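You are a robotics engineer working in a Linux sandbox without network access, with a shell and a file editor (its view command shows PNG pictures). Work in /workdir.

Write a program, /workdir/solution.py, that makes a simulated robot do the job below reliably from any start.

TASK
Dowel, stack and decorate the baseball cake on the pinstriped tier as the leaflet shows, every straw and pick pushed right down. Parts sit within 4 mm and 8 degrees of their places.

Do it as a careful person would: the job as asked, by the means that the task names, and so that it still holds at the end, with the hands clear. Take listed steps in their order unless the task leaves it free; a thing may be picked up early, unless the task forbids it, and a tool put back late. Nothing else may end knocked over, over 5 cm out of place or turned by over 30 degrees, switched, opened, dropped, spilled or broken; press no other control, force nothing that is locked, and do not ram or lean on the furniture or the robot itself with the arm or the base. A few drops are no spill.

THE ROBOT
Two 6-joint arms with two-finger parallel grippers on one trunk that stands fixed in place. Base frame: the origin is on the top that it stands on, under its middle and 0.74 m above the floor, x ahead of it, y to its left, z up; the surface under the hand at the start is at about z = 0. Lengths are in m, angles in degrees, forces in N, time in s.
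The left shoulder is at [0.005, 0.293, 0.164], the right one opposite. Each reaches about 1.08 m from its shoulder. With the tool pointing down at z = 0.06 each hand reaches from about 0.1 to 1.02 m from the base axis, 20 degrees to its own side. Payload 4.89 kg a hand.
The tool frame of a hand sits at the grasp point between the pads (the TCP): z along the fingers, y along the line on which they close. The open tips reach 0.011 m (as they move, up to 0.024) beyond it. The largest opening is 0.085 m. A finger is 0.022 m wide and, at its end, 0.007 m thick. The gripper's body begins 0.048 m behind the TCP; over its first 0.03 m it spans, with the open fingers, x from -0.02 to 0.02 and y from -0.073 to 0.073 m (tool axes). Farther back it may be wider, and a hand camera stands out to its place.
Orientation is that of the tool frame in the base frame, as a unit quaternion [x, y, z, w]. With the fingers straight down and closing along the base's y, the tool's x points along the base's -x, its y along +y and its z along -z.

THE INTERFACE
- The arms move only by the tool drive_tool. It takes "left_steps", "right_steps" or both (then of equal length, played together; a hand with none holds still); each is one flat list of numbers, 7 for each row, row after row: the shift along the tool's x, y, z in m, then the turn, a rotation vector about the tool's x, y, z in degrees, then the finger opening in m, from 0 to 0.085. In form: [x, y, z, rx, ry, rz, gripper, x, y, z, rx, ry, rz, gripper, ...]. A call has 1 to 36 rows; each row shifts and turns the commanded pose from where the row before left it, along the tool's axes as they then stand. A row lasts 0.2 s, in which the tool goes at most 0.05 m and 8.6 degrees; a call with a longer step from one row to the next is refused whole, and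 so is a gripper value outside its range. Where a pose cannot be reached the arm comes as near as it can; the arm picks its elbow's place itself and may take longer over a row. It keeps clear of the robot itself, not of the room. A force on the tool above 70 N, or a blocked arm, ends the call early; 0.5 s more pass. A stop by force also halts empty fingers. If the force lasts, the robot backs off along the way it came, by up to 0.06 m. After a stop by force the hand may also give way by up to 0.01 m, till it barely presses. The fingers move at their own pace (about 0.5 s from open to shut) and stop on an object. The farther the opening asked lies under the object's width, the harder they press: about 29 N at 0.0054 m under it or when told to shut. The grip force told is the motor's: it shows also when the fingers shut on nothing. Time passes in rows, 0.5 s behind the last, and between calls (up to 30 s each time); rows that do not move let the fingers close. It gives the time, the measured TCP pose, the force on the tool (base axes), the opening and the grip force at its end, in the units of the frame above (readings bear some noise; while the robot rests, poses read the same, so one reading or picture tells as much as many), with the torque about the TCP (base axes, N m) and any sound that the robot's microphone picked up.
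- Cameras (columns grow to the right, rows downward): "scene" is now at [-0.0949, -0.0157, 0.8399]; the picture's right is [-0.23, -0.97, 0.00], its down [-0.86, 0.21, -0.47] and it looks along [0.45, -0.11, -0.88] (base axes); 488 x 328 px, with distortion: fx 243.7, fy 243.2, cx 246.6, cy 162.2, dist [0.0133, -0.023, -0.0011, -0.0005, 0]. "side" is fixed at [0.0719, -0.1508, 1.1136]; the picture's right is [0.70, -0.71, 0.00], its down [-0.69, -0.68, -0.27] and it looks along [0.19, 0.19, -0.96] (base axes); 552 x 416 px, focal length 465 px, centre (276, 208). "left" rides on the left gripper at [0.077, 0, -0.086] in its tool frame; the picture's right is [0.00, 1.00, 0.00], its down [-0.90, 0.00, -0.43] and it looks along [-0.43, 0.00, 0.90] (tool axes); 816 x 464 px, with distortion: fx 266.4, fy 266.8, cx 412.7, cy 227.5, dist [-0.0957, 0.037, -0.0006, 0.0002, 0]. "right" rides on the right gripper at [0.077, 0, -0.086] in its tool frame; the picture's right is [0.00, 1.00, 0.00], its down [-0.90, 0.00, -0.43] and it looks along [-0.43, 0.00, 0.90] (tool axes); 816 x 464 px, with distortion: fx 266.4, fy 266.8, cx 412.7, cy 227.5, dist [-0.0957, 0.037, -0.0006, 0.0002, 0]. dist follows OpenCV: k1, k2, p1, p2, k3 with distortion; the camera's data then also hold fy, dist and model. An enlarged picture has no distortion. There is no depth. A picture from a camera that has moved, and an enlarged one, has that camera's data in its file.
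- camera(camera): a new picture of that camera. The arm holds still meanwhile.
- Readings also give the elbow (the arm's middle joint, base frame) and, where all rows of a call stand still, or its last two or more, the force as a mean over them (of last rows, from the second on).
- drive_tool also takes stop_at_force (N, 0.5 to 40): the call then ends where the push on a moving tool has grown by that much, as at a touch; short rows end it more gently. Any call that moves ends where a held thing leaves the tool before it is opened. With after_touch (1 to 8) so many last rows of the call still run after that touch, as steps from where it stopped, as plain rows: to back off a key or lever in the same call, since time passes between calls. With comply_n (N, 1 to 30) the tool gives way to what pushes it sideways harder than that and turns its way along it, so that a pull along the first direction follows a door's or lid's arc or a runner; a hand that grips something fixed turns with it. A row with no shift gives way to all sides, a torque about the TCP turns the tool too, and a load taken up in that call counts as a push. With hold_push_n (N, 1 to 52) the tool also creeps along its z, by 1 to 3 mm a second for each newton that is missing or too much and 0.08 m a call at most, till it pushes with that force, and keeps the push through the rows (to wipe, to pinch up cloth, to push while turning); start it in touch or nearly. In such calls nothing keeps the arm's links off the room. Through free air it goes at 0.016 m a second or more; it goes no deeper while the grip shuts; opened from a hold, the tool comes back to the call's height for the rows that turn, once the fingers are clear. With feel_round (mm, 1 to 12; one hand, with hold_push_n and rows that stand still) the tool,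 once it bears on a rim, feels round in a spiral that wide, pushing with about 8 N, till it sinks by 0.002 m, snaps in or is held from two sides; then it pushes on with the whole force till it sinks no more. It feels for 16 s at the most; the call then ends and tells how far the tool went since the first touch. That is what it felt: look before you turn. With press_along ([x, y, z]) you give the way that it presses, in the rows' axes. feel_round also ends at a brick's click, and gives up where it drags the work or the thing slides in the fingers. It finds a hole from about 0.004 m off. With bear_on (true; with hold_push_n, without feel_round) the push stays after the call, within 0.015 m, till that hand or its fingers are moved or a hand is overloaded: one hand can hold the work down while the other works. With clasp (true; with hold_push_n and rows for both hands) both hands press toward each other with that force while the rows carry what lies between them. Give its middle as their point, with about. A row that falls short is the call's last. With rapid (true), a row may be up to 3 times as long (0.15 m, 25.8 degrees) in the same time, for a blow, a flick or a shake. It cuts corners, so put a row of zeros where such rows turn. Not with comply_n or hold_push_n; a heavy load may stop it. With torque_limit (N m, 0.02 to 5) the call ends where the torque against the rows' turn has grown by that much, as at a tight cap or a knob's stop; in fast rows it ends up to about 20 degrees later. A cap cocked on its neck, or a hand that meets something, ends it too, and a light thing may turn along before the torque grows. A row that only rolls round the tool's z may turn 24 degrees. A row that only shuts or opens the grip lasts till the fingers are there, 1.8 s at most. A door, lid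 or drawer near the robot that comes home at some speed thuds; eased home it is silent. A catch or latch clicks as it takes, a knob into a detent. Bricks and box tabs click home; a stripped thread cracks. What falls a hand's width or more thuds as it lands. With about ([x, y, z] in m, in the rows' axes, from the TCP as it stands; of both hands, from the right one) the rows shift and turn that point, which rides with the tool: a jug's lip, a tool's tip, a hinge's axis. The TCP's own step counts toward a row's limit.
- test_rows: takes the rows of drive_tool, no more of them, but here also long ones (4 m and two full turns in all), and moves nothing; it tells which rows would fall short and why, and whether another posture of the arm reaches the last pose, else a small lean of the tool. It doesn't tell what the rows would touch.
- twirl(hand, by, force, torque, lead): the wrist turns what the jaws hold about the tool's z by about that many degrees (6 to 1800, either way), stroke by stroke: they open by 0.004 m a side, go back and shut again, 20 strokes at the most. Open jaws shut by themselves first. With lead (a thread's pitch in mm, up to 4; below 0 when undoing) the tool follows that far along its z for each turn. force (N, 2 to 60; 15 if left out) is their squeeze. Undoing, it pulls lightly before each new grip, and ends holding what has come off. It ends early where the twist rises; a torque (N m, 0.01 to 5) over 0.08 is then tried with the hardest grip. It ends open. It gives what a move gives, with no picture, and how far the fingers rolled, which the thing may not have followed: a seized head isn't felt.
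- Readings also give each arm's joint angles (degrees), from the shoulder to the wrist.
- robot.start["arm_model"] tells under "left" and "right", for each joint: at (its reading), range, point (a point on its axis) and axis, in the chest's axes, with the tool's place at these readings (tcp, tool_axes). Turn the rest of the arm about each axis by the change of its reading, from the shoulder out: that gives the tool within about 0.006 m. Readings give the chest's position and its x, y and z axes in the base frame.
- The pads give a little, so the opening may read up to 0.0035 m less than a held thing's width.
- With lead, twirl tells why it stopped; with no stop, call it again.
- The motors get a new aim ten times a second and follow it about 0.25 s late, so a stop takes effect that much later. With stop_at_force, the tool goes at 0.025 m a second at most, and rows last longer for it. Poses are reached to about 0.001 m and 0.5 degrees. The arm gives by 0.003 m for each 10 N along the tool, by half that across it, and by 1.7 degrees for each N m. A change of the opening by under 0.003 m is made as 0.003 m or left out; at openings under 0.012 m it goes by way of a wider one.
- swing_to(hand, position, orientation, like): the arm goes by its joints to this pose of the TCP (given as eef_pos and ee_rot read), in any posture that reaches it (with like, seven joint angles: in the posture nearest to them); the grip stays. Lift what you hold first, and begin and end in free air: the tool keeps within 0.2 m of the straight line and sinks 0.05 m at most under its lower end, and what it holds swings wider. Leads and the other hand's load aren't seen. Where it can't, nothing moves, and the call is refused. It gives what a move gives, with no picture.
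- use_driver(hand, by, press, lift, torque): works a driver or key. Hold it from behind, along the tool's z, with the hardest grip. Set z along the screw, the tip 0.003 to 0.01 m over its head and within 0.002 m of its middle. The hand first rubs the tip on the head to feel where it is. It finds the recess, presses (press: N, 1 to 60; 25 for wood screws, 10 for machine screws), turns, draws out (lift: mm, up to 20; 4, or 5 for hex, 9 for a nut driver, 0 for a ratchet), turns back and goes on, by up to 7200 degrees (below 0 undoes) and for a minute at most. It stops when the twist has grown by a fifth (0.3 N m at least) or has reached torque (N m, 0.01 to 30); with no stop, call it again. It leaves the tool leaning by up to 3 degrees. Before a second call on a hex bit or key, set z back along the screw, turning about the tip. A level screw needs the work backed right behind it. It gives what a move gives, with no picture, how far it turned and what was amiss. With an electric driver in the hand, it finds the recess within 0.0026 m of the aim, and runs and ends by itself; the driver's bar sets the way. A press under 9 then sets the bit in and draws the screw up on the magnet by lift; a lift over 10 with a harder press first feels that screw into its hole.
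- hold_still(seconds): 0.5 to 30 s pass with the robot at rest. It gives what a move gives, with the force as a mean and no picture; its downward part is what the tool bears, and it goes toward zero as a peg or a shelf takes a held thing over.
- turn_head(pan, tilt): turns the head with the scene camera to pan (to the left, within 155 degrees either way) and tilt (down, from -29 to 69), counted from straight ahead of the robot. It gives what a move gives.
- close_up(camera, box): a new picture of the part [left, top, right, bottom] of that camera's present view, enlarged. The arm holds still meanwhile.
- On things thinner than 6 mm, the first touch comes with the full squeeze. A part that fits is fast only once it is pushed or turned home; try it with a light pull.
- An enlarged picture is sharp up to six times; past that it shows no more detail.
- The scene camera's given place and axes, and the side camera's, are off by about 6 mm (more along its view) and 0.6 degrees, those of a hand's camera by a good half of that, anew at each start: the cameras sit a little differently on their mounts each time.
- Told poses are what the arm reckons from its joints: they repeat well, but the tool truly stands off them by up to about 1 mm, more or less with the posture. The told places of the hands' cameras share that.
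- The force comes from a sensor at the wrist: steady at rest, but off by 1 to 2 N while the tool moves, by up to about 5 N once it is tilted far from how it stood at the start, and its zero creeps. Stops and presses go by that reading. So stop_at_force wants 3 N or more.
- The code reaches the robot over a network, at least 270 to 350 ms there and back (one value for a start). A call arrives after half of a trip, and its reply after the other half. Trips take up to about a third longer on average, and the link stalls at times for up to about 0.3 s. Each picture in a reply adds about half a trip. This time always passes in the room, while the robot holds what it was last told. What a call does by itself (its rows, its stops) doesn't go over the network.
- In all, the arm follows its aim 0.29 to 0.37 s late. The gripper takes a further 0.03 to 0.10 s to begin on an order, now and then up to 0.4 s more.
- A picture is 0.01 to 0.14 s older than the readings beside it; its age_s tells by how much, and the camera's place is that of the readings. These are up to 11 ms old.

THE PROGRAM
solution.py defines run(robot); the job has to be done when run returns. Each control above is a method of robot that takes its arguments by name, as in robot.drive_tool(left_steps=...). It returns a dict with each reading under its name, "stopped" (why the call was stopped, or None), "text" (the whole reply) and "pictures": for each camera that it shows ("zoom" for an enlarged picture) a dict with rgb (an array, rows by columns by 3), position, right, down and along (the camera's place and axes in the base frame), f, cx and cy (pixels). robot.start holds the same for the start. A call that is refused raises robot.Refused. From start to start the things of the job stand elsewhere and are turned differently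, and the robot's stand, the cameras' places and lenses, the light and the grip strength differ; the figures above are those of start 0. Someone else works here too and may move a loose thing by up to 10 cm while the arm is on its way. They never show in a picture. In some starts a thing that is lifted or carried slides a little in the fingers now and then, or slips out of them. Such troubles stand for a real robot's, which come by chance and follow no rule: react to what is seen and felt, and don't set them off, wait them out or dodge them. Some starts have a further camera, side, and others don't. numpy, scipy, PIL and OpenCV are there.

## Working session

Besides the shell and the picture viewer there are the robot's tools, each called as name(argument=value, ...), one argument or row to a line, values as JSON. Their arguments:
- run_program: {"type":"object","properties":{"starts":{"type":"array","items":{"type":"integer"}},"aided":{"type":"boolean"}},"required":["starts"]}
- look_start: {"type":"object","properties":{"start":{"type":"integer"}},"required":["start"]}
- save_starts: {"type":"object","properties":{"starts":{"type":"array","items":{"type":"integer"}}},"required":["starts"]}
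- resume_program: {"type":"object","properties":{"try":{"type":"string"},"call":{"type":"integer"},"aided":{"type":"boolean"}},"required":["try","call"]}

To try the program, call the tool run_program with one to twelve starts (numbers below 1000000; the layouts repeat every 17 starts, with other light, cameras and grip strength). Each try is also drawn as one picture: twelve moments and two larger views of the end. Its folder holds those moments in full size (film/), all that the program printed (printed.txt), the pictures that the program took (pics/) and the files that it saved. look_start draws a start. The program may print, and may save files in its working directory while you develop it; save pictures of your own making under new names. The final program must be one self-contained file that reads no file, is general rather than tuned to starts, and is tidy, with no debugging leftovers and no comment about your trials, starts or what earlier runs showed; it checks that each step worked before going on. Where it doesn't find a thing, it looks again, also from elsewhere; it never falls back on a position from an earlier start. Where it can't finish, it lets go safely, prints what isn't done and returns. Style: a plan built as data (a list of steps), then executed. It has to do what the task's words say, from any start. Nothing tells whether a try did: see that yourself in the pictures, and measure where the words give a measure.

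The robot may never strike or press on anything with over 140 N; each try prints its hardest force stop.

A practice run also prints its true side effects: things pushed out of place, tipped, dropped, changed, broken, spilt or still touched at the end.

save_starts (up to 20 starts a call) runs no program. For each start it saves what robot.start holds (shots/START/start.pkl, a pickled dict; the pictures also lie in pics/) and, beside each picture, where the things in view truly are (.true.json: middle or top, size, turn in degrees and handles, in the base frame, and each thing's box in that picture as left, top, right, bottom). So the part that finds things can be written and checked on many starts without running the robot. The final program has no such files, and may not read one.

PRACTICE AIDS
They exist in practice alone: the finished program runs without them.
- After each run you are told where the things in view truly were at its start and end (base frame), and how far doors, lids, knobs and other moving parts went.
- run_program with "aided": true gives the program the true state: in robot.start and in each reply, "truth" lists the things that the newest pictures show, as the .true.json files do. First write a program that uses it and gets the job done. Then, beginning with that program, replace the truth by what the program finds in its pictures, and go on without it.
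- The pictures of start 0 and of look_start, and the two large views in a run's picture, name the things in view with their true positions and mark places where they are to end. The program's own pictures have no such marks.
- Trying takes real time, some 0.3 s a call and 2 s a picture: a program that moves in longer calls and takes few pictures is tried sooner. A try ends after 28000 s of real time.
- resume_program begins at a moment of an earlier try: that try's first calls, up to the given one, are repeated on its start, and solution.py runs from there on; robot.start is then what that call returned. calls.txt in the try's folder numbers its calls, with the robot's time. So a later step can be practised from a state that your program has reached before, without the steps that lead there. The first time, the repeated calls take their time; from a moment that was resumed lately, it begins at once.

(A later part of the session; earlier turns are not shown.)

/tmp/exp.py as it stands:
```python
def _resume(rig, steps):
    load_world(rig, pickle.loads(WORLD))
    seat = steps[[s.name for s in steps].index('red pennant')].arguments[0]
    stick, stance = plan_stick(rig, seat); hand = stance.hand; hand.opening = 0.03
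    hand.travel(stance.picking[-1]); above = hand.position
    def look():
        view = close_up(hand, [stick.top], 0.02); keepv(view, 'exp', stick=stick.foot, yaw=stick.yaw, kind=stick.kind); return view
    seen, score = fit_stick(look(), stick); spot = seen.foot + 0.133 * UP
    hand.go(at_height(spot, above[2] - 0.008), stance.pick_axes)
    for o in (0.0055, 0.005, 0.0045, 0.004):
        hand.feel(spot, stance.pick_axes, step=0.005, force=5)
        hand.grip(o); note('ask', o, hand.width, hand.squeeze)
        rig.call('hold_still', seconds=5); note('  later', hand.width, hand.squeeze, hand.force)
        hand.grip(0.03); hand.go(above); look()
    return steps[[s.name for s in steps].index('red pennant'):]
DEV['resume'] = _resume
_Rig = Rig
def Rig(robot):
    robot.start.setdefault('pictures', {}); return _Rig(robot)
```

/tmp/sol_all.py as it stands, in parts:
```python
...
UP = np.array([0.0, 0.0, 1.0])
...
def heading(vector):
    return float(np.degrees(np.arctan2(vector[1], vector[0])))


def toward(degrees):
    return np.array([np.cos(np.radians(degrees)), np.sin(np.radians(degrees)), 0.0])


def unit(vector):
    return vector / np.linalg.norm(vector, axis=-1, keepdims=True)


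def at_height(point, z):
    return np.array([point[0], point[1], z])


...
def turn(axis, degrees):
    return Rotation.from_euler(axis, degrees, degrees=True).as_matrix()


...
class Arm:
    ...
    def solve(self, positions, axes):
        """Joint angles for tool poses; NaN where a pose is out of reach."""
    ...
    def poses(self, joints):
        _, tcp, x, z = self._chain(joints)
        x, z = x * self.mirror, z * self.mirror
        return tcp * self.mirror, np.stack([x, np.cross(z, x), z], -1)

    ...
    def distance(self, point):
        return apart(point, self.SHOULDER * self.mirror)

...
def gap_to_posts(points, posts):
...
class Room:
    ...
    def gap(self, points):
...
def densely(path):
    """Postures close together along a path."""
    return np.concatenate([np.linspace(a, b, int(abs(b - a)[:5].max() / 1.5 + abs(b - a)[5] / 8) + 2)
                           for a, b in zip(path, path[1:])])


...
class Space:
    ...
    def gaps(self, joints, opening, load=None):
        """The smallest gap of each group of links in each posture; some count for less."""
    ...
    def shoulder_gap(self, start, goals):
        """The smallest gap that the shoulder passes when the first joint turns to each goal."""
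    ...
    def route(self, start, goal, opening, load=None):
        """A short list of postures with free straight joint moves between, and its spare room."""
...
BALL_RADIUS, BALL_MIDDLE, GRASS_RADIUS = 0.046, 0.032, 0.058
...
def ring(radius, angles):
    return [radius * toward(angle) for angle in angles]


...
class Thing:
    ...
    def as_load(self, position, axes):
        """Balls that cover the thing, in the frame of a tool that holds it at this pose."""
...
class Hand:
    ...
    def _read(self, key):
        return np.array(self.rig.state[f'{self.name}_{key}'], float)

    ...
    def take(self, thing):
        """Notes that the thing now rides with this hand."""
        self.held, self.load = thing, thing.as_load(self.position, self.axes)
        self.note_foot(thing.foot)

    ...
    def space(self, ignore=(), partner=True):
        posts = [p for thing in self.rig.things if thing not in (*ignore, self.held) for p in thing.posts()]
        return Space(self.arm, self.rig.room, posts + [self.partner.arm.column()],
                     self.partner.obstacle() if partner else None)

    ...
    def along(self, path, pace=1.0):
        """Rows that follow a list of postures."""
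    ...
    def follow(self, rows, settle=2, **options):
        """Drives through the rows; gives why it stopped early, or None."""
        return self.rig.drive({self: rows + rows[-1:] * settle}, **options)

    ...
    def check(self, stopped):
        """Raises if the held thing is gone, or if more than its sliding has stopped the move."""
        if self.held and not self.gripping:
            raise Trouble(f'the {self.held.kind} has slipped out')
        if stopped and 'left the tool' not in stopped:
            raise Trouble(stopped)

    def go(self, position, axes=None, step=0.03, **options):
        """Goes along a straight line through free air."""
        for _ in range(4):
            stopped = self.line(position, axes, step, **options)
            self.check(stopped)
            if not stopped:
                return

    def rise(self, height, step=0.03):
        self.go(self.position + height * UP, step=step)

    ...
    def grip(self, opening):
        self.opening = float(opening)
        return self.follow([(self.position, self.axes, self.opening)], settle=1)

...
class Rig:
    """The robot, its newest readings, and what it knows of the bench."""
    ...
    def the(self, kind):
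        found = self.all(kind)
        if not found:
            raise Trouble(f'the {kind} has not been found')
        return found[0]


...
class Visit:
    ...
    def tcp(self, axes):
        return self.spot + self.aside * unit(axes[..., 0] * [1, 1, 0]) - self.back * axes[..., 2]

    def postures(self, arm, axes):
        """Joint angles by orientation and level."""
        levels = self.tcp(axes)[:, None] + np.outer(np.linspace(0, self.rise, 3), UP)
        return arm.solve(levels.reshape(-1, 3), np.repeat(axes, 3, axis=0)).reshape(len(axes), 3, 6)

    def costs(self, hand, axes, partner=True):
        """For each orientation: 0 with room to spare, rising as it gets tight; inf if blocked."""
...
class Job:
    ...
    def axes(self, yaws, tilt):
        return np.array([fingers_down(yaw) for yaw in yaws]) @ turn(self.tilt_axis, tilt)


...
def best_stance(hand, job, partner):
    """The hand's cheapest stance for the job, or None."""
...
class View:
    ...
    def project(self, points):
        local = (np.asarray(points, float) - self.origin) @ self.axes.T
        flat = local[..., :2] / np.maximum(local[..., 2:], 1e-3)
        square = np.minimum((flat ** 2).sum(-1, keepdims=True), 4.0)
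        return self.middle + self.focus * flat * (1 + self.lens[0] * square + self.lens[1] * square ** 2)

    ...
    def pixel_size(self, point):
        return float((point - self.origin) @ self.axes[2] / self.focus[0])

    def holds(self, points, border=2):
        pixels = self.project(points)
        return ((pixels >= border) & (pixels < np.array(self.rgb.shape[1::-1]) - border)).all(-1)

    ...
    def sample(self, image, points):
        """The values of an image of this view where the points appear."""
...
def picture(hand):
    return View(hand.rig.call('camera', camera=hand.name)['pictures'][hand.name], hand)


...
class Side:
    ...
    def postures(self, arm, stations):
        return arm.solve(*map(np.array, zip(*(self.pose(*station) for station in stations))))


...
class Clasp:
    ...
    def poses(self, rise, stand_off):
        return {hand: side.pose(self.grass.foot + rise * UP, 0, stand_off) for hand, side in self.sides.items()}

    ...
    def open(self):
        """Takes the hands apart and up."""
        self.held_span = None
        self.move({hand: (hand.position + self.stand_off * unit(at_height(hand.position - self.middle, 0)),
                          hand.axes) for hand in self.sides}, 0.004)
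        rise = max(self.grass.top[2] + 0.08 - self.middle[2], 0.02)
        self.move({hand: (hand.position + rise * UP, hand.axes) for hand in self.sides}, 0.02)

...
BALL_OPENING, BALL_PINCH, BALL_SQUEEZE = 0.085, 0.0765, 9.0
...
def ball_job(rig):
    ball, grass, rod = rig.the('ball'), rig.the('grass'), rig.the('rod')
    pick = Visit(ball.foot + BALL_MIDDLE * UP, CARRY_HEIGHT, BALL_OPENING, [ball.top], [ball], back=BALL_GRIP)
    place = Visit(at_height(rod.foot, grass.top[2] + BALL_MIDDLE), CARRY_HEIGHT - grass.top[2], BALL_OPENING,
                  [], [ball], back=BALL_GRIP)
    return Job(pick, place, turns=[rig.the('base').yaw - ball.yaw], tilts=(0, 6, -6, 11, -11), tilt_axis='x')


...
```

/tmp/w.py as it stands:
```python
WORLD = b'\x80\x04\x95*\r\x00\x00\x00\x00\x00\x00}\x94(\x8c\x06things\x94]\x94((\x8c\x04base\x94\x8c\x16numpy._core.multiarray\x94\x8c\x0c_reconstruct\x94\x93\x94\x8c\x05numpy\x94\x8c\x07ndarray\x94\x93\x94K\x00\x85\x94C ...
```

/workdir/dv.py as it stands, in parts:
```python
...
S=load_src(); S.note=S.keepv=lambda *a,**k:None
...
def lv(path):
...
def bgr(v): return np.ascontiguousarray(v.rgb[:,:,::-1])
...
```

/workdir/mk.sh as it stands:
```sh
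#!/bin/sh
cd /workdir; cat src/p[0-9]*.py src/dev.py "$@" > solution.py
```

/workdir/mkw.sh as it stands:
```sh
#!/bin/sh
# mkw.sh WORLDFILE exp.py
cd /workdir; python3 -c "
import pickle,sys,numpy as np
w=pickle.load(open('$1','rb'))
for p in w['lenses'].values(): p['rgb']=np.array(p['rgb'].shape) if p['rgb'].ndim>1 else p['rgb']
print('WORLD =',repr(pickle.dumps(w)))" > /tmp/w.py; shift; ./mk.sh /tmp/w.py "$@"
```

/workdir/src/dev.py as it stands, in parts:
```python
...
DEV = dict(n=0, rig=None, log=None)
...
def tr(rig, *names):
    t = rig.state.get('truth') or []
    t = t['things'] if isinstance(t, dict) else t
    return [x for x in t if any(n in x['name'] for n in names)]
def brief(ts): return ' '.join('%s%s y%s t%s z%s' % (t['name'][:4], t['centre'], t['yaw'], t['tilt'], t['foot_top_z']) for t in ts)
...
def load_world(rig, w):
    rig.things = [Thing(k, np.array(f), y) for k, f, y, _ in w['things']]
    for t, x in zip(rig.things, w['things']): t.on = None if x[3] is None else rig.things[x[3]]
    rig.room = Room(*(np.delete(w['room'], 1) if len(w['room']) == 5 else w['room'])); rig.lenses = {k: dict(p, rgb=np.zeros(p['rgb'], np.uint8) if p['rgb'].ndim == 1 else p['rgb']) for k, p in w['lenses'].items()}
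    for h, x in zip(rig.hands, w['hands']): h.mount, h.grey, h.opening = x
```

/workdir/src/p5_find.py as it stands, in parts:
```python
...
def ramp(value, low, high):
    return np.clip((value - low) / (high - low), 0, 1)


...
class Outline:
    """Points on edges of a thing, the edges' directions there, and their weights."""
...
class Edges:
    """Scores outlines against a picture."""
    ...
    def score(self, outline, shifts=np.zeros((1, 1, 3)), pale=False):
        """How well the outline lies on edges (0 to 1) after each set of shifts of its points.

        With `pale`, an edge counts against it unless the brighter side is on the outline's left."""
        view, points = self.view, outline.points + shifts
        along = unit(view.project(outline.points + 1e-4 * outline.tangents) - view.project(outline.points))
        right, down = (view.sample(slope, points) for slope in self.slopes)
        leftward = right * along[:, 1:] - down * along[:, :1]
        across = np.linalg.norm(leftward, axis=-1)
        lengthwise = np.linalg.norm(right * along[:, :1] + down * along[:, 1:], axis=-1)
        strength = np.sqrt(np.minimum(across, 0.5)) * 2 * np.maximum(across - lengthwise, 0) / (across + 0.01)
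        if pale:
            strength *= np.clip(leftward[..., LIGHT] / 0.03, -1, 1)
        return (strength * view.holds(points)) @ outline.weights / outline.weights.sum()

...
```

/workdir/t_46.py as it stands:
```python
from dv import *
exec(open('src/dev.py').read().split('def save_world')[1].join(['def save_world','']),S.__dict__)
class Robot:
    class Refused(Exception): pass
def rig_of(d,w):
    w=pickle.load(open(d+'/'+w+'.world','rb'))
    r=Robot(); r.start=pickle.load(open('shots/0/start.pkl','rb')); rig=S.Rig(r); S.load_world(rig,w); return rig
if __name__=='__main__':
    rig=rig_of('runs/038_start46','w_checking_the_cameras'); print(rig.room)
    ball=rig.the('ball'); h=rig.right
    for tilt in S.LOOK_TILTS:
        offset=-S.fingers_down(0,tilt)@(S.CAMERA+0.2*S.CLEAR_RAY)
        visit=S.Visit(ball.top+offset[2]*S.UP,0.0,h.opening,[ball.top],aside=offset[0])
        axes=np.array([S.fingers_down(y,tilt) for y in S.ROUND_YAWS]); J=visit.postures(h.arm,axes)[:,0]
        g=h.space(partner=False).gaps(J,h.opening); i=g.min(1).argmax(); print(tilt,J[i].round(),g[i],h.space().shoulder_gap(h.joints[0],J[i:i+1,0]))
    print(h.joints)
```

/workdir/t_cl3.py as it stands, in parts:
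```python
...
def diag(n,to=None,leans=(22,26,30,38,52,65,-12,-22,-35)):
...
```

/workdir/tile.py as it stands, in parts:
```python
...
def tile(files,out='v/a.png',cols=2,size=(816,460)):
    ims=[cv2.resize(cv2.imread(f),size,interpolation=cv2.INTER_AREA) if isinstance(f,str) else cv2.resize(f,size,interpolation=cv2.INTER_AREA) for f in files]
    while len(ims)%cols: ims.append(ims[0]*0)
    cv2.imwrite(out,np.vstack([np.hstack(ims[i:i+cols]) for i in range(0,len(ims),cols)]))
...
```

```bash
cd /workdir; cat > t_68.py <<'E'
from t_46 import *
rig=rig_of('runs/057_start68','w_short_straw_3')
for t in rig.things:
    if not t.placed and t.kind not in S.TOPS: print(t.kind,t.foot,t.yaw)
ball=rig.the('ball'); ball.foot=np.array([0.457,-0.447,0])
job=S.ball_job(rig); h=rig.right; sp=h.space([ball],False)
for ax,tilt in (('x',0),('x',11),('x',20),('x',30),('y',20),('y',-20),('y',30),('y',-30)):
    job.tilt_axis=ax
    A=job.axes(job.yaws,tilt); J=job.pick.postures(h.arm,A); g=sp.gaps(J.reshape(-1,6),0.085).reshape(36,3,-1).min(1)
    i=g.min(1).argmax(); print(ax,tilt,i*10,J[i,0].round(),g[i],sp.shoulder_gap(h.joints[0],J[i:i+1,0,0]), np.isfinite(job.pick.costs(h,A,False)).sum())
print(h.joints)
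for q in range(-60,30,5): print(q, sp.gaps([q,20,100,120,90,0],0.085)[0])
E
python3 t_68.py
```

```text
candle [ 0.223 -0.407  0.02 ] 117.5
candle [ 0.201 -0.366  0.02 ] 117.5
candle [ 0.18  -0.325  0.02 ] 117.5
candle [ 0.159 -0.285  0.02 ] 117.5
candle [ 0.221 -0.304  0.02 ] 117.5
red pennant [ 0.2   -0.263  0.004] 117.5
yellow pennant [ 0.264 -0.386  0.004] 297.5
star [ 0.242 -0.345  0.02 ] 117.5
x 0 0 [-24.   2. 136. 138.  90. 156.] [-0.027  0.038 -0.012  0.043  1.   ] [-0.027] 0
x 11 160 [-16.   4. 134. 138. 101.   4.] [-0.007  0.045  0.017  0.034  1.   ] [-0.007] 0
x 20 170 [-10.   7. 134. 141. 110.  -0.] [0.013 0.051 0.045 0.026 1.   ] [0.013] 9
x 30 180 [ -4.   9. 137. 148. 120.  -5.] [0.036 0.057 0.069 0.017 1.   ] [0.036] 12
y 20 260 [-10.   7. 134. 141. 110. -90.] [0.013 0.051 0.045 0.042 1.   ] [0.013] 9
y -20 80 [-10.   7. 134. 141. 110.  90.] [0.013 0.051 0.045 0.042 1.   ] [0.013] 9
y 30 270 [ -4.   9. 137. 148. 120. -95.] [0.036 0.057 0.069 0.04  1.   ] [0.036] 12
y -30 90 [ -4.   9. 137. 148. 120.  85.] [0.036 0.057 0.069 0.04  1.   ] [0.036] 12
[ -1.  -24.  103.2  79.3  90.   -1. ]
-60 [-0.044  0.022 -0.335 -0.34   1.   ]
-55 [-0.048  0.036 -0.297 -0.301  1.   ]
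-50 [-0.049  0.039 -0.271 -0.259  1.   ]
-45 [-0.045  0.034 -0.243 -0.219  1.   ]
-40 [-0.04   0.03  -0.212 -0.176  1.   ]
-35 [-0.041  0.027 -0.179 -0.132  1.   ]
-30 [-0.038  0.026 -0.144 -0.085  1.   ]
-25 [-0.03   0.027 -0.107 -0.037  1.   ]
-20 [-0.018  0.03  -0.068  0.013  1.   ]
-15 [-0.004  0.035 -0.028  0.008  1.   ]
-10 [0.014 0.04  0.013 0.008 1.   ]
-5 [0.032 0.047 0.021 0.013 1.   ]
0 [0.052 0.053 0.03  0.023 1.   ]
5 [0.073 0.061 0.044 0.025 1.   ]
10 [ 0.094  0.07   0.047 -0.021  1.   ]
15 [ 0.115  0.079  0.047 -0.017  1.   ]
20 [ 0.137  0.088  0.071 -0.008  1.   ]
25 [0.158 0.096 0.098 0.015 1.   ]
```

```bash
cd /workdir; cat > e25.py <<'E'
def run(robot):
    robot.start.setdefault('pictures', {})
    rig = Rig(robot); DEV['rig'] = rig; load_world(rig, pickle.loads(WORLD))
    hand, ball, base, rod, grass = rig.right, rig.the('ball'), rig.the('base'), rig.the('rod'), rig.the('grass')
    hand.opening = BALL_OPENING
    axes = hand.axes
    ball.foot = at_height(hand.position + 0.026 * axes[:, 2], 0)
    def show(tag):
        picture(hand); t = tr(rig, 'baseball')
        print(tag, hand.width, hand.squeeze, hand.force, hand._read('wrist_torque'), brief(t), t and (hand.axes.T @ (t[0]['centre'] - hand.position) * 1000).round(1))
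    try:
        hand.grip(BALL_PINCH); hand.take(ball); show('pinched')
        hand.rise(0.04, step=0.004)
        c = hand.position + 0.026 * axes[:, 2]
        show('up')
        for tilt in (20, 35, 0, -20, -35, 0):
            a = axes @ turn('y', tilt); p = c - 0.026 * a[:, 2]
            q = hand.arm.solve(p, a)[0]; g = hand.space([ball]).gaps(q, 0.085)[0]
            if g.min() < 0.005: print('skip', tilt, g); continue
            hand.go(p, a); show('tilt %d' % tilt)
        for step in (0.02, 0.035, 0.048):
            t0 = rig.state['time_s']
            hand.go(hand.position + 0.15 * UP, step=step); hand.go(hand.position - 0.15 * UP, step=step); show('updown %.3f' % step)
        for step in (0.03, 0.048):
            hand.go(hand.position + [-0.08, 0, 0], step=step); hand.go(hand.position + [0.08, 0, 0], step=step); show('side %.3f' % step)
        for k in range(2):
            rows = [(hand.position + 0.045 * UP * (i % 2 == 0), hand.axes, hand.opening) for i in range(8)]
            hand.check(hand.follow(rows)); show('shake z')
            rows = [(hand.position + np.array([-0.045, 0, 0]) * (i % 2 == 0), hand.axes, hand.opening) for i in range(8)]
            hand.check(hand.follow(rows)); show('shake x')
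        for tilt in (50, -50, 65, -65):
            a = axes @ turn('y', tilt); p = c + 0.02 * UP - 0.026 * a[:, 2]
            q = hand.arm.solve(p, a)[0]; g = hand.space([ball]).gaps(q, 0.085)[0]
            if g.min() < 0.005: print('skip', tilt, g); continue
            hand.go(p, a); show('tilt %d' % tilt)
    except Trouble as t:
        print('TROUBLE', t); show('lost')
E
./mkw.sh runs/053_start58/w_short_straw_3.world e25.py
```

```text
(no output)
```

resume_program(
  try="053_start58",
  call=232,
  aided=true,
)

```text
start 58: the program ran to its end; ended at 656 s after 35 calls; force stops 0; side effects: tier ball is still touched; picture: runs/058_start58/film.png
truly, at the start (base frame, m): pinstriped tier middle [0.352, -0.223, 0.054], turned -90.0 degrees; grass tier middle [0.442, 0.009, 0.031], turned -87.0 degrees; baseball tier middle [0.517, -0.555, 0.039], turned -144.0 degrees; long dowel straw middle [0.238, -0.054, 0.067], turned 86.0 degrees; long dowel straw middle [0.291, 0.034, 0.067], turned 86.0 degrees; long dowel straw middle [0.288, -0.011, 0.067], turned 86.0 degrees; long dowel straw middle [0.284, -0.057, 0.067], turned 86.0 degrees; short dowel straw middle [0.249, 0.084, 0.049], turned 86.0 degrees; short dowel straw middle [0.245, 0.038, 0.049], turned 86.0 degrees; short dowel straw middle [0.242, -0.008, 0.049], turned 86.0 degrees; centre rod middle [0.295, 0.08, 0.099], turned 86.0 degrees; bat candle middle [0.331, -0.486, 0.063], turned 95.0 degrees; bat candle middle [0.335, -0.532, 0.063], turned 95.0 degrees; bat candle middle [0.339, -0.578, 0.063], turned 95.0 degrees; bat candle middle [0.343, -0.624, 0.063], turned 95.0 degrees; bat candle middle [0.381, -0.528, 0.063], turned 95.0 degrees
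truly, at the end (base frame, m): pinstriped tier middle [0.352, -0.223, 0.054], turned -90.0 degrees; grass tier middle [0.352, -0.222, 0.138], turned -91.0 degrees; baseball tier middle [0.519, -0.556, 0.077], turned -142.0 degrees; short dowel straw middle [0.383, -0.223, 0.14], turned 123.0 degrees; centre rod middle [0.351, -0.223, 0.106], turned 66.0 degrees; pennant middle [0.391, -0.648, 0.072], turned -85.0 degrees; star topper middle [0.385, -0.574, 0.061], turned -85.0 degrees; topper holder middle [0.36, -0.553, 0.02], turned -85.0 degrees
pinched 0.0804 17.3 [ 0.7 -0.5  4.5] [-0.03  0.06  0.03] base[0.516, -0.556, 0.039] y-144.0 t0 z[0.0, 0.078] [ 2.5 -1.5 19.6]
up 0.08 16.5 [ 0.6 -0.2 -2.8] [ 0.03  0.1  -0.03] base[0.516, -0.556, 0.078] y-144.0 t0 z[0.039, 0.117] [ 2.6 -1.7 19. ]
tilt 20 0.08 16.0 [ 1.2  0.1 -2.4] [ 0.    0.18 -0.02] base[0.519, -0.556, 0.079] y-142.0 t20 z[0.02, 0.138] [ 2.2 -1.  19.4]
skip 35 [ 0.1383  0.0861 -0.0069  0.0172  1.    ]
tilt 0 0.08 15.8 [ 0.4  0.  -2.4] [ 0.02  0.08 -0.01] base[0.516, -0.556, 0.077] y-144.0 t0 z[0.037, 0.116] [ 2.7 -1.2 19.1]
tilt -20 0.08 16.5 [ 0.  -0.3 -2.5] [0.06 0.   0.  ] base[0.514, -0.555, 0.076] y-142.0 t20 z[0.017, 0.135] [ 2.1 -0.9 19.8]
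skip -35 [0.0986 0.0887 0.0665 0.0016 1.    ]
tilt 0 0.08 15.3 [-0.2  0.1 -2.5] [ 0.01 -0.01 -0.02] base[0.517, -0.556, 0.077] y-144.0 t0 z[0.038, 0.117] [ 2.  -1.1 20.1]
updown 0.020 0.08 15.7 [ 0.5  0.1 -2.3] [-0.01  0.08 -0.01] base[0.517, -0.556, 0.078] y-144.0 t0 z[0.038, 0.117] [ 2.  -0.9 19.5]
updown 0.035 0.08 16.2 [ 0.4 -0.1 -2.2] [ 0.03  0.06 -0.01] base[0.517, -0.556, 0.078] y-144.0 t0 z[0.039, 0.117] [ 2.2 -1.  19.6]
updown 0.048 0.08 16.3 [ 0.   0.2 -2.3] [-0.02  0.01 -0.02] base[0.517, -0.556, 0.078] y-144.0 t0 z[0.038, 0.117] [ 1.9 -1.6 19.5]
side 0.030 0.08 15.3 [-0.1  0.  -2.3] [ 0.02 -0.01 -0.04] base[0.519, -0.556, 0.077] y-142.0 t17 z[0.021, 0.134] [-0.1 -1.2 20.3]
side 0.048 0.08 14.7 [ 0.   0.1 -3. ] [-0.03  0.02 -0.04] base[0.519, -0.556, 0.078] y-142.0 t17 z[0.021, 0.134] [-0.2 -1.2 19.7]
shake z 0.08 15.3 [ 0.6  0.1 -2.1] [-0.01  0.1  -0.01] base[0.519, -0.556, 0.077] y-142.0 t17 z[0.021, 0.134] [ 0.1 -1.  20.1]
shake x 0.08 15.1 [ 0.5 -0.1 -2.6] [ 0.02  0.08 -0.02] base[0.519, -0.556, 0.077] y-142.0 t17 z[0.021, 0.134] [-0.1 -1.5 20.1]
shake z 0.08 14.9 [ 0.2  0.  -2.3] [ 0.02  0.06 -0.03] base[0.519, -0.556, 0.077] y-142.0 t17 z[0.021, 0.134] [-0.2 -1.4 20. ]
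shake x 0.08 15.2 [ 0.  -0.2 -2.6] [ 0.02  0.04 -0.02] base[0.519, -0.556, 0.077] y-142.0 t17 z[0.021, 0.134] [ 0.2 -0.9 20.3]
skip 50 [ 0.1425  0.0797 -0.031  -0.0372  1.    ]
skip -50 [ 0.0911  0.0847  0.0577 -0.0119  1.    ]
skip 65 [ 0.1452  0.0711 -0.0668 -0.0767  1.    ]
skip -65 [-1. -1. -1. -1. -1.]
```

```bash
cd /workdir; cp -r src /tmp/src_bak12; python3 - <<'E'
p='src/p5_find.py'; s=open(p).read()
s=s.replace("""right * along[:, 1:] - down * along[:, :1]""","""right * along[..., 1:] - down * along[..., :1]""").replace("""right * along[:, :1] + down * along[:, 1:]""","""right * along[..., :1] + down * along[..., 1:]""")
s=s.replace("""return (strength * view.holds(points)) @ outline.weights / outline.weights.sum()""","""return (strength * view.holds(points) * outline.weights).sum(-1) / outline.weights.sum(-1)""")
open(p,'w').write(s)
E
cat > t_ly.py <<'E'
from dv import *
from sol import *
import time
LYING_MIDDLE, PLATE_RADIUS = 0.0455, 0.039

def spokes_about(axes, count):
    """Unit vectors evenly round each axis, and the directions in which they go round."""
    first, angles = unit(np.cross(axes, (0.6, 0.8, 0.001)))[:, None], np.radians(np.linspace(0, 360, count, endpoint=False))[:, None]
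    spokes = np.cos(angles) * first + np.sin(angles) * np.cross(axes[:, None], first)
    return spokes, np.cross(axes[:, None], spokes)

def lying_parts(view, middles, ups):
    sight = unit(middles - view.origin)
    plate, up = (middles - BALL_MIDDLE * ups)[:, None], ups[:, None]
    facing = ((plate - view.origin) * up).sum(-1) > 0
    def bare(points):
        rays = points - view.origin
        share = ((plate - view.origin) * up).sum(-1) / (rays * up).sum(-1)
        through = np.linalg.norm(view.origin + share[..., None] * rays - plate, axis=-1) < PLATE_RADIUS
        return ~(through & facing) & (((points - plate) * up).sum(-1) > 0.003)
    spokes, rounds = spokes_about(sight, 24)
    tight = BALL_RADIUS / np.linalg.norm(middles - view.origin, axis=1)[:, None, None]
    limb = middles[:, None] + BALL_RADIUS * (np.sqrt(1 - tight ** 2) * spokes - tight * sight[:, None])
    skin = np.concatenate([middles[:, None] + BALL_RADIUS * (np.sin(a) * spokes - np.cos(a) * sight[:, None]) for a in (0.25, 0.55, 0.85)], 1)
    rim_spokes, rim_rounds = spokes_about(ups, 24)
    rim, bore = plate + PLATE_RADIUS * rim_spokes, plate + 0.0095 * rim_spokes[:, ::2]
    rays = unit(rim - view.origin)
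    shown = facing | (np.linalg.norm(np.cross(rim - middles[:, None], rays), axis=-1) > BALL_RADIUS) | (((rim - middles[:, None]) * rays).sum(-1) < 0)
    outline = Outline(np.concatenate([limb, rim, bore], 1), np.concatenate([rounds, rim_rounds, rim_rounds[:, ::2]], 1),
                      np.concatenate([bare(limb), shown, facing * np.ones(12)], 1))
    return outline, skin, bare(skin)

def fit_lying(view, ball, reach=0.03, debug=False):
    _, warm, green = np.moveaxis(view.tones, -1, 0)
    icing = np.float32(ramp(warm, 0.08, 0.18) * ramp(warm, 0.7, 0.5) * ramp(green, 0.3, 0.2))
    chance = np.random.default_rng(0)
    middles, ups = at_height(ball.foot, LYING_MIDDLE)[None], np.zeros((1, 3))
    for count, spread, blur in ((9000, 1, 0.004), (4000, 0.2, 0.003), (2000, 0.1, 0.002), (1000, 0.05, 0.001), (1000, 0.02, 0.001)):
        parents = chance.integers(len(middles), size=count)
        middles = middles[parents] + chance.uniform(-reach, reach, (count, 3)) * spread * [1, 1, 0]
        ups = unit(ups[parents] + chance.normal(size=(count, 3)) * spread)
        outline, skin, bare = lying_parts(view, middles, ups)
        e = Edges(view, middles[0], blur).score(outline)
        r = ((2 * view.sample(icing, skin) - 1) * (2 * bare - 1) * view.holds(skin)).mean(1)
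        scores = (e + 0.4 * r) * (ups[:, 2] < 0.4)
        best = np.argsort(-scores)[:count // 100]
        middles, ups = middles[best], ups[best]
    return middles[0], ups[0], e[best[0]], r[best[0]]
def draw(v,m,u):
    im=bgr(v); o,skin,bare=lying_parts(v,m[None],u[None])
    for p,w in zip(v.project(o.points[0]),o.weights[0]):
        if w: cv2.circle(im,tuple(int(x) for x in p),3,(0,255,0),-1)
    for p,w in zip(v.project(skin[0]),bare[0]): cv2.circle(im,tuple(int(x) for x in p),1,(0,0,255) if w else (255,0,0),-1)
    return im
if __name__=='__main__':
    ims=[]
    for d,pos in (('057_start81',(0.396,-0.17)),('057_start65',(0.659,-0.585)),('053_start67',(0.616,-0.124))):
        k=0
        for f in sorted(glob.glob('runs/%s/*.pkl'%d))[-30:-16]:
            v=lv(f); c=np.array([*pos,0.045])
            if not v.holds(c,30) or k>=4: continue
            k+=1; t0=time.time(); m,u,e,r=fit_lying(v,Thing('ball',c+[0.01,-0.01,0]))
            print(f,m,np.degrees(np.arccos(u[2])).round(),round(heading(u)),round(e,2),round(r,2),'%.1fs'%(time.time()-t0))
            im=draw(v,m,u); p=v.project(m); h=int(0.07/v.pixel_size(m)); M=np.float32([[150/h,0,150-p[0]*150/h],[0,150/h,150-p[1]*150/h]]); ims.append(cv2.warpAffine(im,M,(300,300)))
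    tile(ims,cols=4,size=(300,300))
E
python3 t_ly.py
```

```text
runs/057_start81/133_examine_base.pkl [ 0.39  -0.183  0.045] 156.0 -56 0.17 0.76 2.0s
runs/057_start81/134_examine_ball.pkl [ 0.374 -0.173  0.045] 163.0 162 0.24 0.86 1.9s
runs/057_start81/135_relocate.pkl [ 0.372 -0.183  0.045] 157.0 -151 0.22 0.95 1.9s
runs/057_start81/136_relocate.pkl [ 0.383 -0.172  0.045] 171.0 -119 0.21 0.92 2.0s
runs/057_start65/135_relocate.pkl [ 0.672 -0.63   0.045] 120.0 -66 0.11 1.0 2.0s
runs/057_start65/136_relocate.pkl [ 0.664 -0.593  0.045] 149.0 -36 0.16 0.89 2.0s
runs/057_start65/137_relocate.pkl [ 0.658 -0.589  0.045] 162.0 -38 0.26 0.9 1.8s
runs/057_start65/138_relocate.pkl [ 0.676 -0.603  0.045] 134.0 -39 0.19 1.0 1.8s
runs/053_start67/135_relocate.pkl [ 0.614 -0.139  0.045] 152.0 79 0.29 1.0 1.8s
runs/053_start67/136_relocate.pkl [ 0.616 -0.138  0.045] 149.0 68 0.23 1.0 1.8s
runs/053_start67/137_relocate.pkl [ 0.626 -0.16   0.045] 152.0 -32 0.16 0.97 1.7s
runs/053_start67/138_relocate.pkl [ 0.628 -0.138  0.045] 139.0 38 0.22 0.97 1.8s
```

View /workdir/v/a.png

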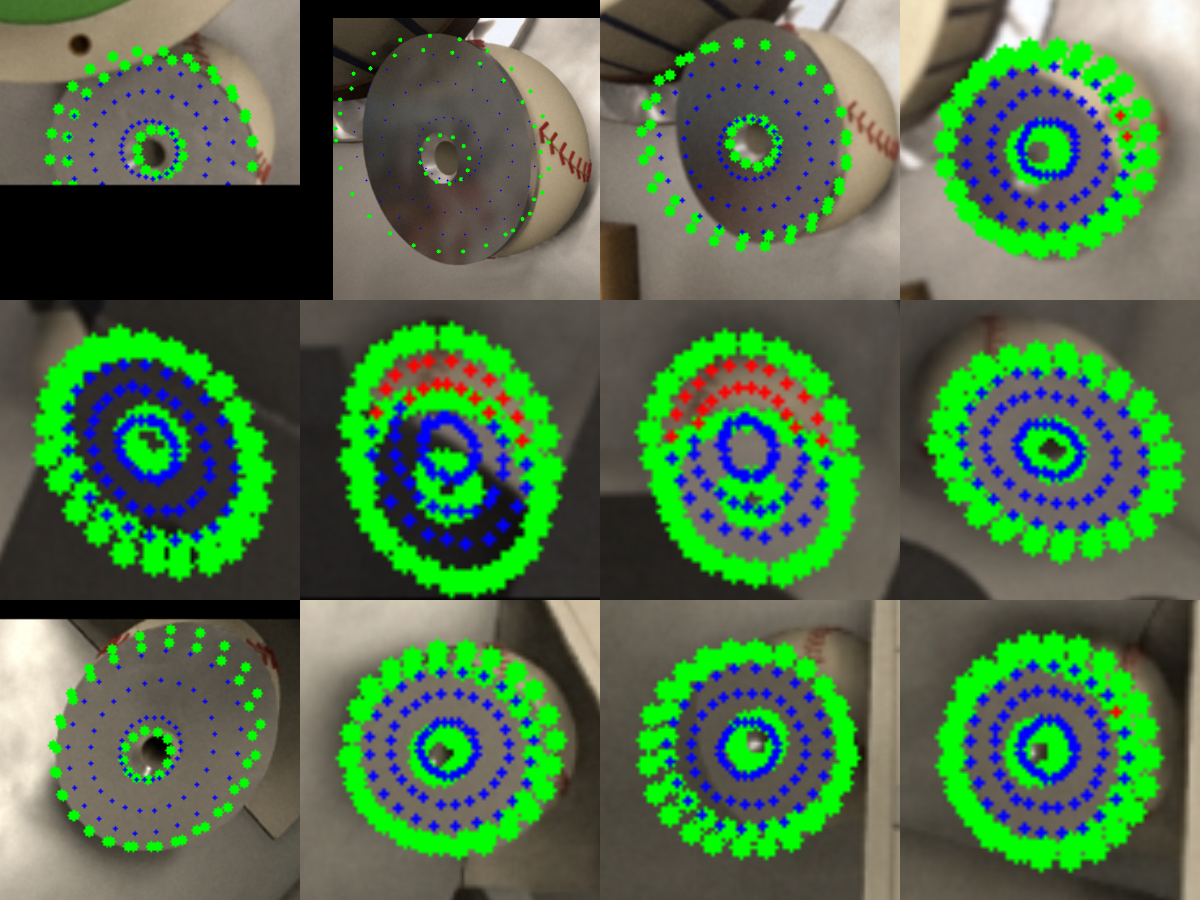

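```bash
cd /workdir; python3 - <<'E'
s=open('t_ly.py').read()
s=s.replace("e = Edges(view, middles[0], blur).score(outline)","e = Edges(view, middles[0], blur).score(outline) * outline.weights.sum(1) / 40")
s=s.replace("((2 * view.sample(icing, skin) - 1) * (2 * bare - 1) * view.holds(skin)).mean(1)","((2 * view.sample(icing, skin) - 1) * bare * view.holds(skin)).mean(1)")
s=s.replace("0.0095 * rim","0.0088 * rim").replace("0.0455, 0.039","0.0455, 0.038").replace("(0.25, 0.55, 0.85)","(0.35, 0.7, 1.05)")
s=s.replace("""    im=bgr(v); o,skin""","""    p0=v.project(m); h=0.07/v.pixel_size(m); k=200/h; M=np.float32([[k,0,200-p0[0]*k],[0,k,200-p0[1]*k]]); im=cv2.warpAffine(bgr(v),M,(400,400)); o,skin""")
s=s.replace("tuple(int(x) for x in p),3","tuple(int(x) for x in (p-p0)*k+200),2").replace("tuple(int(x) for x in p),1","tuple(int(x) for x in (p-p0)*k+200),1")
s=s.replace("im=draw(v,m,u); p=v.project(m); h=int(0.07/v.pixel_size(m)); M=np.float32([[150/h,0,150-p[0]*150/h],[0,150/h,150-p[1]*150/h]]); ims.append(cv2.warpAffine(im,M,(300,300)))","ims.append(draw(v,m,u))").replace("size=(300,300)","size=(400,400)")
open('t_ly.py','w').write(s)
E
python3 t_ly.py
```

```text
runs/057_start81/133_examine_base.pkl [ 0.393 -0.186  0.045] 146.0 -50 0.27 -0.06 2.0s
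runs/057_start81/134_examine_ball.pkl [ 0.387 -0.178  0.045] 168.0 172 0.44 -0.04 1.9s
runs/057_start81/135_relocate.pkl [ 0.387 -0.177  0.045] 168.0 171 0.36 -0.07 1.9s
runs/057_start81/136_relocate.pkl [ 0.383 -0.172  0.045] 173.0 -109 0.31 -0.07 1.9s
runs/057_start65/135_relocate.pkl [ 0.661 -0.611  0.045] 138.0 -65 0.13 -0.08 2.0s
runs/057_start65/136_relocate.pkl [ 0.678 -0.569  0.045] 130.0 -170 0.53 -0.35 1.8s
runs/057_start65/137_relocate.pkl [ 0.654 -0.583  0.045] 166.0 -26 0.36 0.2 2.0s
runs/057_start65/138_relocate.pkl [ 0.664 -0.587  0.045] 155.0 -22 0.32 0.05 1.8s
runs/053_start67/135_relocate.pkl [ 0.614 -0.138  0.045] 153.0 87 0.42 -0.18 1.8s
runs/053_start67/136_relocate.pkl [ 0.597 -0.106  0.045] 108.0 -55 0.89 -0.45 1.8s
runs/053_start67/137_relocate.pkl [ 0.616 -0.137  0.045] 89.0 -92 0.79 -0.64 1.7s
runs/053_start67/138_relocate.pkl [ 0.612 -0.11   0.045] 103.0 -68 0.88 -0.37 1.9s
```

View /workdir/v/a.png

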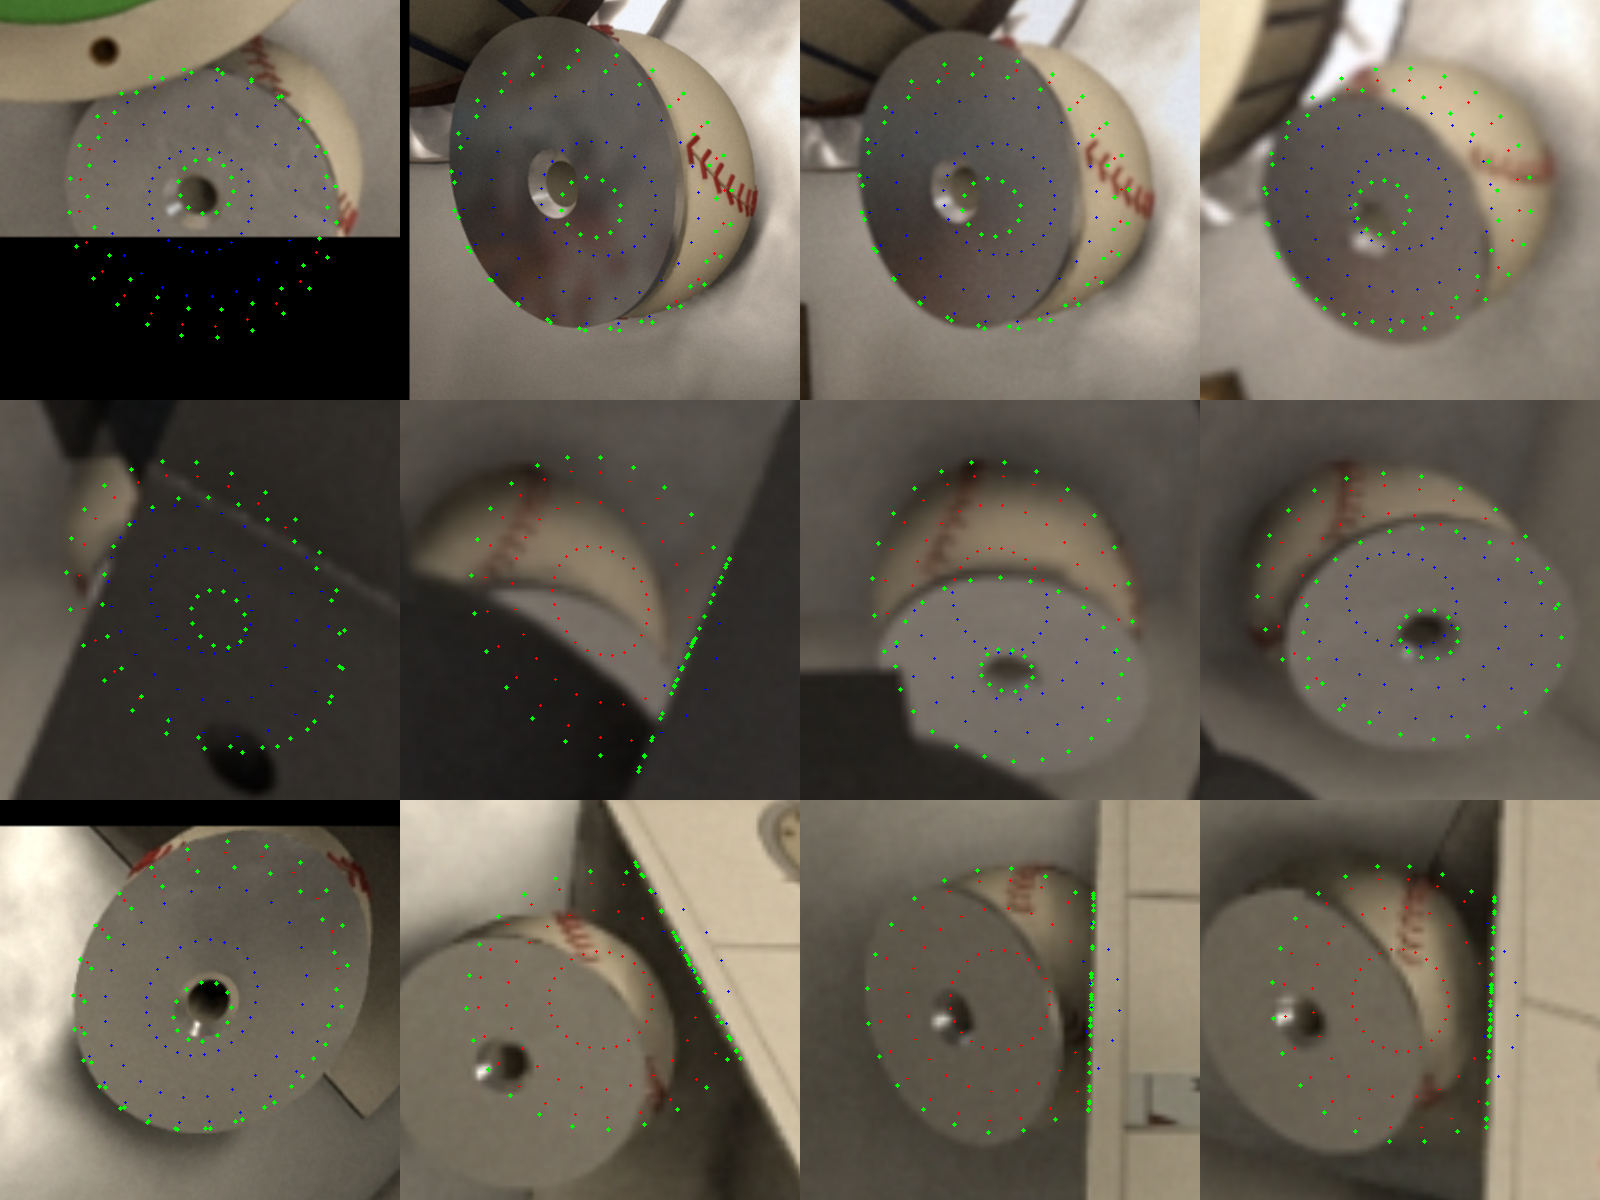

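```bash
cd /workdir; cat > t_ly2.py <<'E'
import t_ly
from t_ly import *
from scipy.optimize import minimize
for f,c,tilt in (('runs/057_start81/134_examine_ball.pkl',(0.396,-0.17),154),('runs/057_start81/135_relocate.pkl',(0.396,-0.17),154),('runs/053_start67/135_relocate.pkl',(0.616,-0.124),141)):
    v=lv(f); best=None
    E=[Edges(v,np.array([*c,0.045]),b) for b in (0.003,0.0015,0.0006)]
    for az in range(0,360,30):
        u0=np.sin(np.radians(tilt))*toward(az)+np.cos(np.radians(tilt))*UP
        x=np.r_[np.array(c)-0.007*u0[:2],np.radians(az),np.radians(tilt),0.043]
        for e in E:
            def cost(x):
                t_ly.PLATE_RADIUS=x[4]; u=np.array([np.sin(x[3])*np.cos(x[2]),np.sin(x[3])*np.sin(x[2]),np.cos(x[3])])
                o=lying_parts(v,np.array([[x[0],x[1],0.0455]]),u[None])[0]; return -e.score(o)[0]
            r=minimize(cost,x,method='Nelder-Mead',options=dict(initial_simplex=np.r_[x[None],x+np.diag([.002,.002,.1,.05,.002])],maxfev=200)); x=r.x
        if best is None or r.fun<best[0]: best=(r.fun,x)
    print(f,best[0],best[1][:2],np.degrees(best[1][2:4]),best[1][4])
E
python3 t_ly2.py
```

```text
runs/057_start81/134_examine_ball.pkl -0.535064927997558 [ 0.393 -0.17 ] [ 26.557 156.293] 0.04462840466509224
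runs/057_start81/135_relocate.pkl -0.39895757397671994 [ 0.393 -0.17 ] [ 27.455 155.915] 0.044822976464075584
runs/053_start67/135_relocate.pkl -0.32918118220439374 [ 0.617 -0.13 ] [ 82.727 141.294] 0.04515227563765965
```

```bash
cd /workdir; cat > t_fp.py <<'E'
from t_46 import *
import sys
for d in ['041_start36','053_start58','053_start67','057_start65','057_start81','057_start67','057_start58','057_start71']:
    rig=rig_of('runs/'+d,'w_short_straw_3'); ball=rig.the('ball'); rod=rig.the('rod')
    job=S.ball_job(rig); st=min(filter(None,[S.best_stance(h,job,False) for h in rig.hands]),key=lambda s:s.cost+3*s.hand.arm.distance(ball.foot)); h=st.hand
    p0=job.pick.tcp(st.pick_axes); load=ball.as_load(p0,st.pick_axes); hold=st.pick_axes.T@(ball.foot-p0)
    h.opening=0.08
    sp=h.space([ball],False); path,slack=sp.route(st.picking[-1],st.placing[-1],0.08,load)
    J=S.densely(path); P,A=h.arm.poses(J); F=P+A@hold
    rim=F[:,None]+np.array(S.ring(0.045,range(0,360,10))+S.ring(0.02,range(0,360,30)))
    print(d,h.name,len(path),'slack %.4f'%slack,'z',F[:,2].min().round(4),F[:,2].max().round(4),'gap posts',S.gap_to_posts(rim,sp.posts).min().round(4),'room',rig.room.gap(rim).min().round(4),'gripper',sp.gaps(J,0.08,load).min(0),'turn',(J[-1]-J[0]).round(),ball.foot[:2],rig.room.leaflet_foot.round(3),rig.room.leaflet_end.round(3))
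E
python3 t_fp.py
```

```text
041_start36 right 2 slack 0.0020 z 0.218 0.2183 gap posts 0.0191 room 0.1282 gripper [0.1   0.096 0.074 0.066 0.004] turn [  41.    4.   -3.    1.    0. -169.] [ 0.448 -0.38 ] 0.528 -0.275
053_start58 right 2 slack 0.0020 z 0.218 0.2238 gap posts 0.02 room 0.1016 gripper [0.121 0.1   0.042 0.064 0.004] turn [ 44. -19.  15.  -5.   0.  -9.] [ 0.518 -0.556] 0.534 -0.295
053_start67 right 2 slack 0.0020 z 0.218 0.22 gap posts 0.0195 room 0.0457 gripper [0.162 0.114 0.038 0.065 0.004] turn [ 32. -11.  12.   0.   0.  59.] [ 0.587 -0.235] 0.524 -0.109
057_start65 right 2 slack 0.0020 z 0.218 0.219 gap posts 0.0192 room 0.0829 gripper [0.125 0.104 0.036 0.063 0.004] turn [ 42.  -8.   7.  -1.   0. 120.] [ 0.535 -0.432] 0.525 -0.211
057_start81 right 2 slack 0.0020 z 0.218 0.2234 gap posts 0.0198 room 0.0234 gripper [0.162 0.113 0.032 0.031 0.004] turn [  42.  -18.   16.   -2.    0. -173.] [ 0.574 -0.309] 0.47 -0.186
057_start67 right 2 slack 0.0020 z 0.218 0.22 gap posts 0.0195 room 0.0458 gripper [0.162 0.114 0.038 0.064 0.004] turn [ 32. -11.  12.   0.   0.  59.] [ 0.587 -0.235] 0.523 -0.109
057_start58 right 2 slack 0.0020 z 0.218 0.2238 gap posts 0.02 room 0.1028 gripper [0.121 0.1   0.043 0.064 0.004] turn [ 44. -19.  14.  -5.   0.  -9.] [ 0.518 -0.555] 0.534 -0.287
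057_start71 right 2 slack 0.0020 z 0.218 0.2243 gap posts 0.0203 room 0.1938 gripper [0.121 0.114 0.034 0.065 0.004] turn [  30.   20.  -15.    5.    0. -146.] [ 0.374 -0.253] 0.535 -0.096
```

```bash
cd /workdir; python3 - <<'E'
s=open('t_ly.py').read()
s=s.replace("0.0455, 0.038","0.0455, 0.045")
s=s.replace("np.concatenate([bare(limb), shown, facing * np.ones(12)], 1))","np.concatenate([bare(limb), shown * np.maximum(openness, 0.4), facing * openness * np.ones(12)], 1))")
s=s.replace("    outline = Outline(","    openness = abs((sight * ups).sum(-1, keepdims=True))\n    outline = Outline(")
s=s.replace("(e + 0.4 * r)","(e + 0.5 * r)")
open('t_ly.py','w').write(s)
E
python3 t_ly.py
```

```text
runs/057_start81/133_examine_base.pkl [ 0.399 -0.187  0.045] 143.0 -26 0.24 0.0 2.0s
runs/057_start81/134_examine_ball.pkl [ 0.393 -0.17   0.045] 156.0 29 0.6 -0.02 2.0s
runs/057_start81/135_relocate.pkl [ 0.393 -0.17   0.045] 156.0 29 0.5 -0.04 1.8s
runs/057_start81/136_relocate.pkl [ 0.382 -0.171  0.045] 158.0 -159 0.3 0.0 1.9s
runs/057_start65/135_relocate.pkl [ 0.67  -0.627  0.045] 131.0 -58 0.14 0.0 1.9s
runs/057_start65/136_relocate.pkl [ 0.654 -0.58   0.045] 147.0 -40 0.24 0.1 1.8s
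runs/057_start65/137_relocate.pkl [ 0.655 -0.579  0.045] 168.0 11 0.3 0.26 1.8s
runs/057_start65/138_relocate.pkl [ 0.662 -0.585  0.045] 159.0 -16 0.34 0.13 1.8s
runs/053_start67/135_relocate.pkl [ 0.612 -0.129  0.045] 142.0 97 0.46 0.01 1.9s
runs/053_start67/136_relocate.pkl [ 0.612 -0.13   0.045] 141.0 89 0.44 0.05 1.8s
runs/053_start67/137_relocate.pkl [ 0.623 -0.147  0.045] 157.0 10 0.23 0.03 1.9s
runs/053_start67/138_relocate.pkl [ 0.612 -0.131  0.045] 143.0 87 0.35 0.08 1.8s
```

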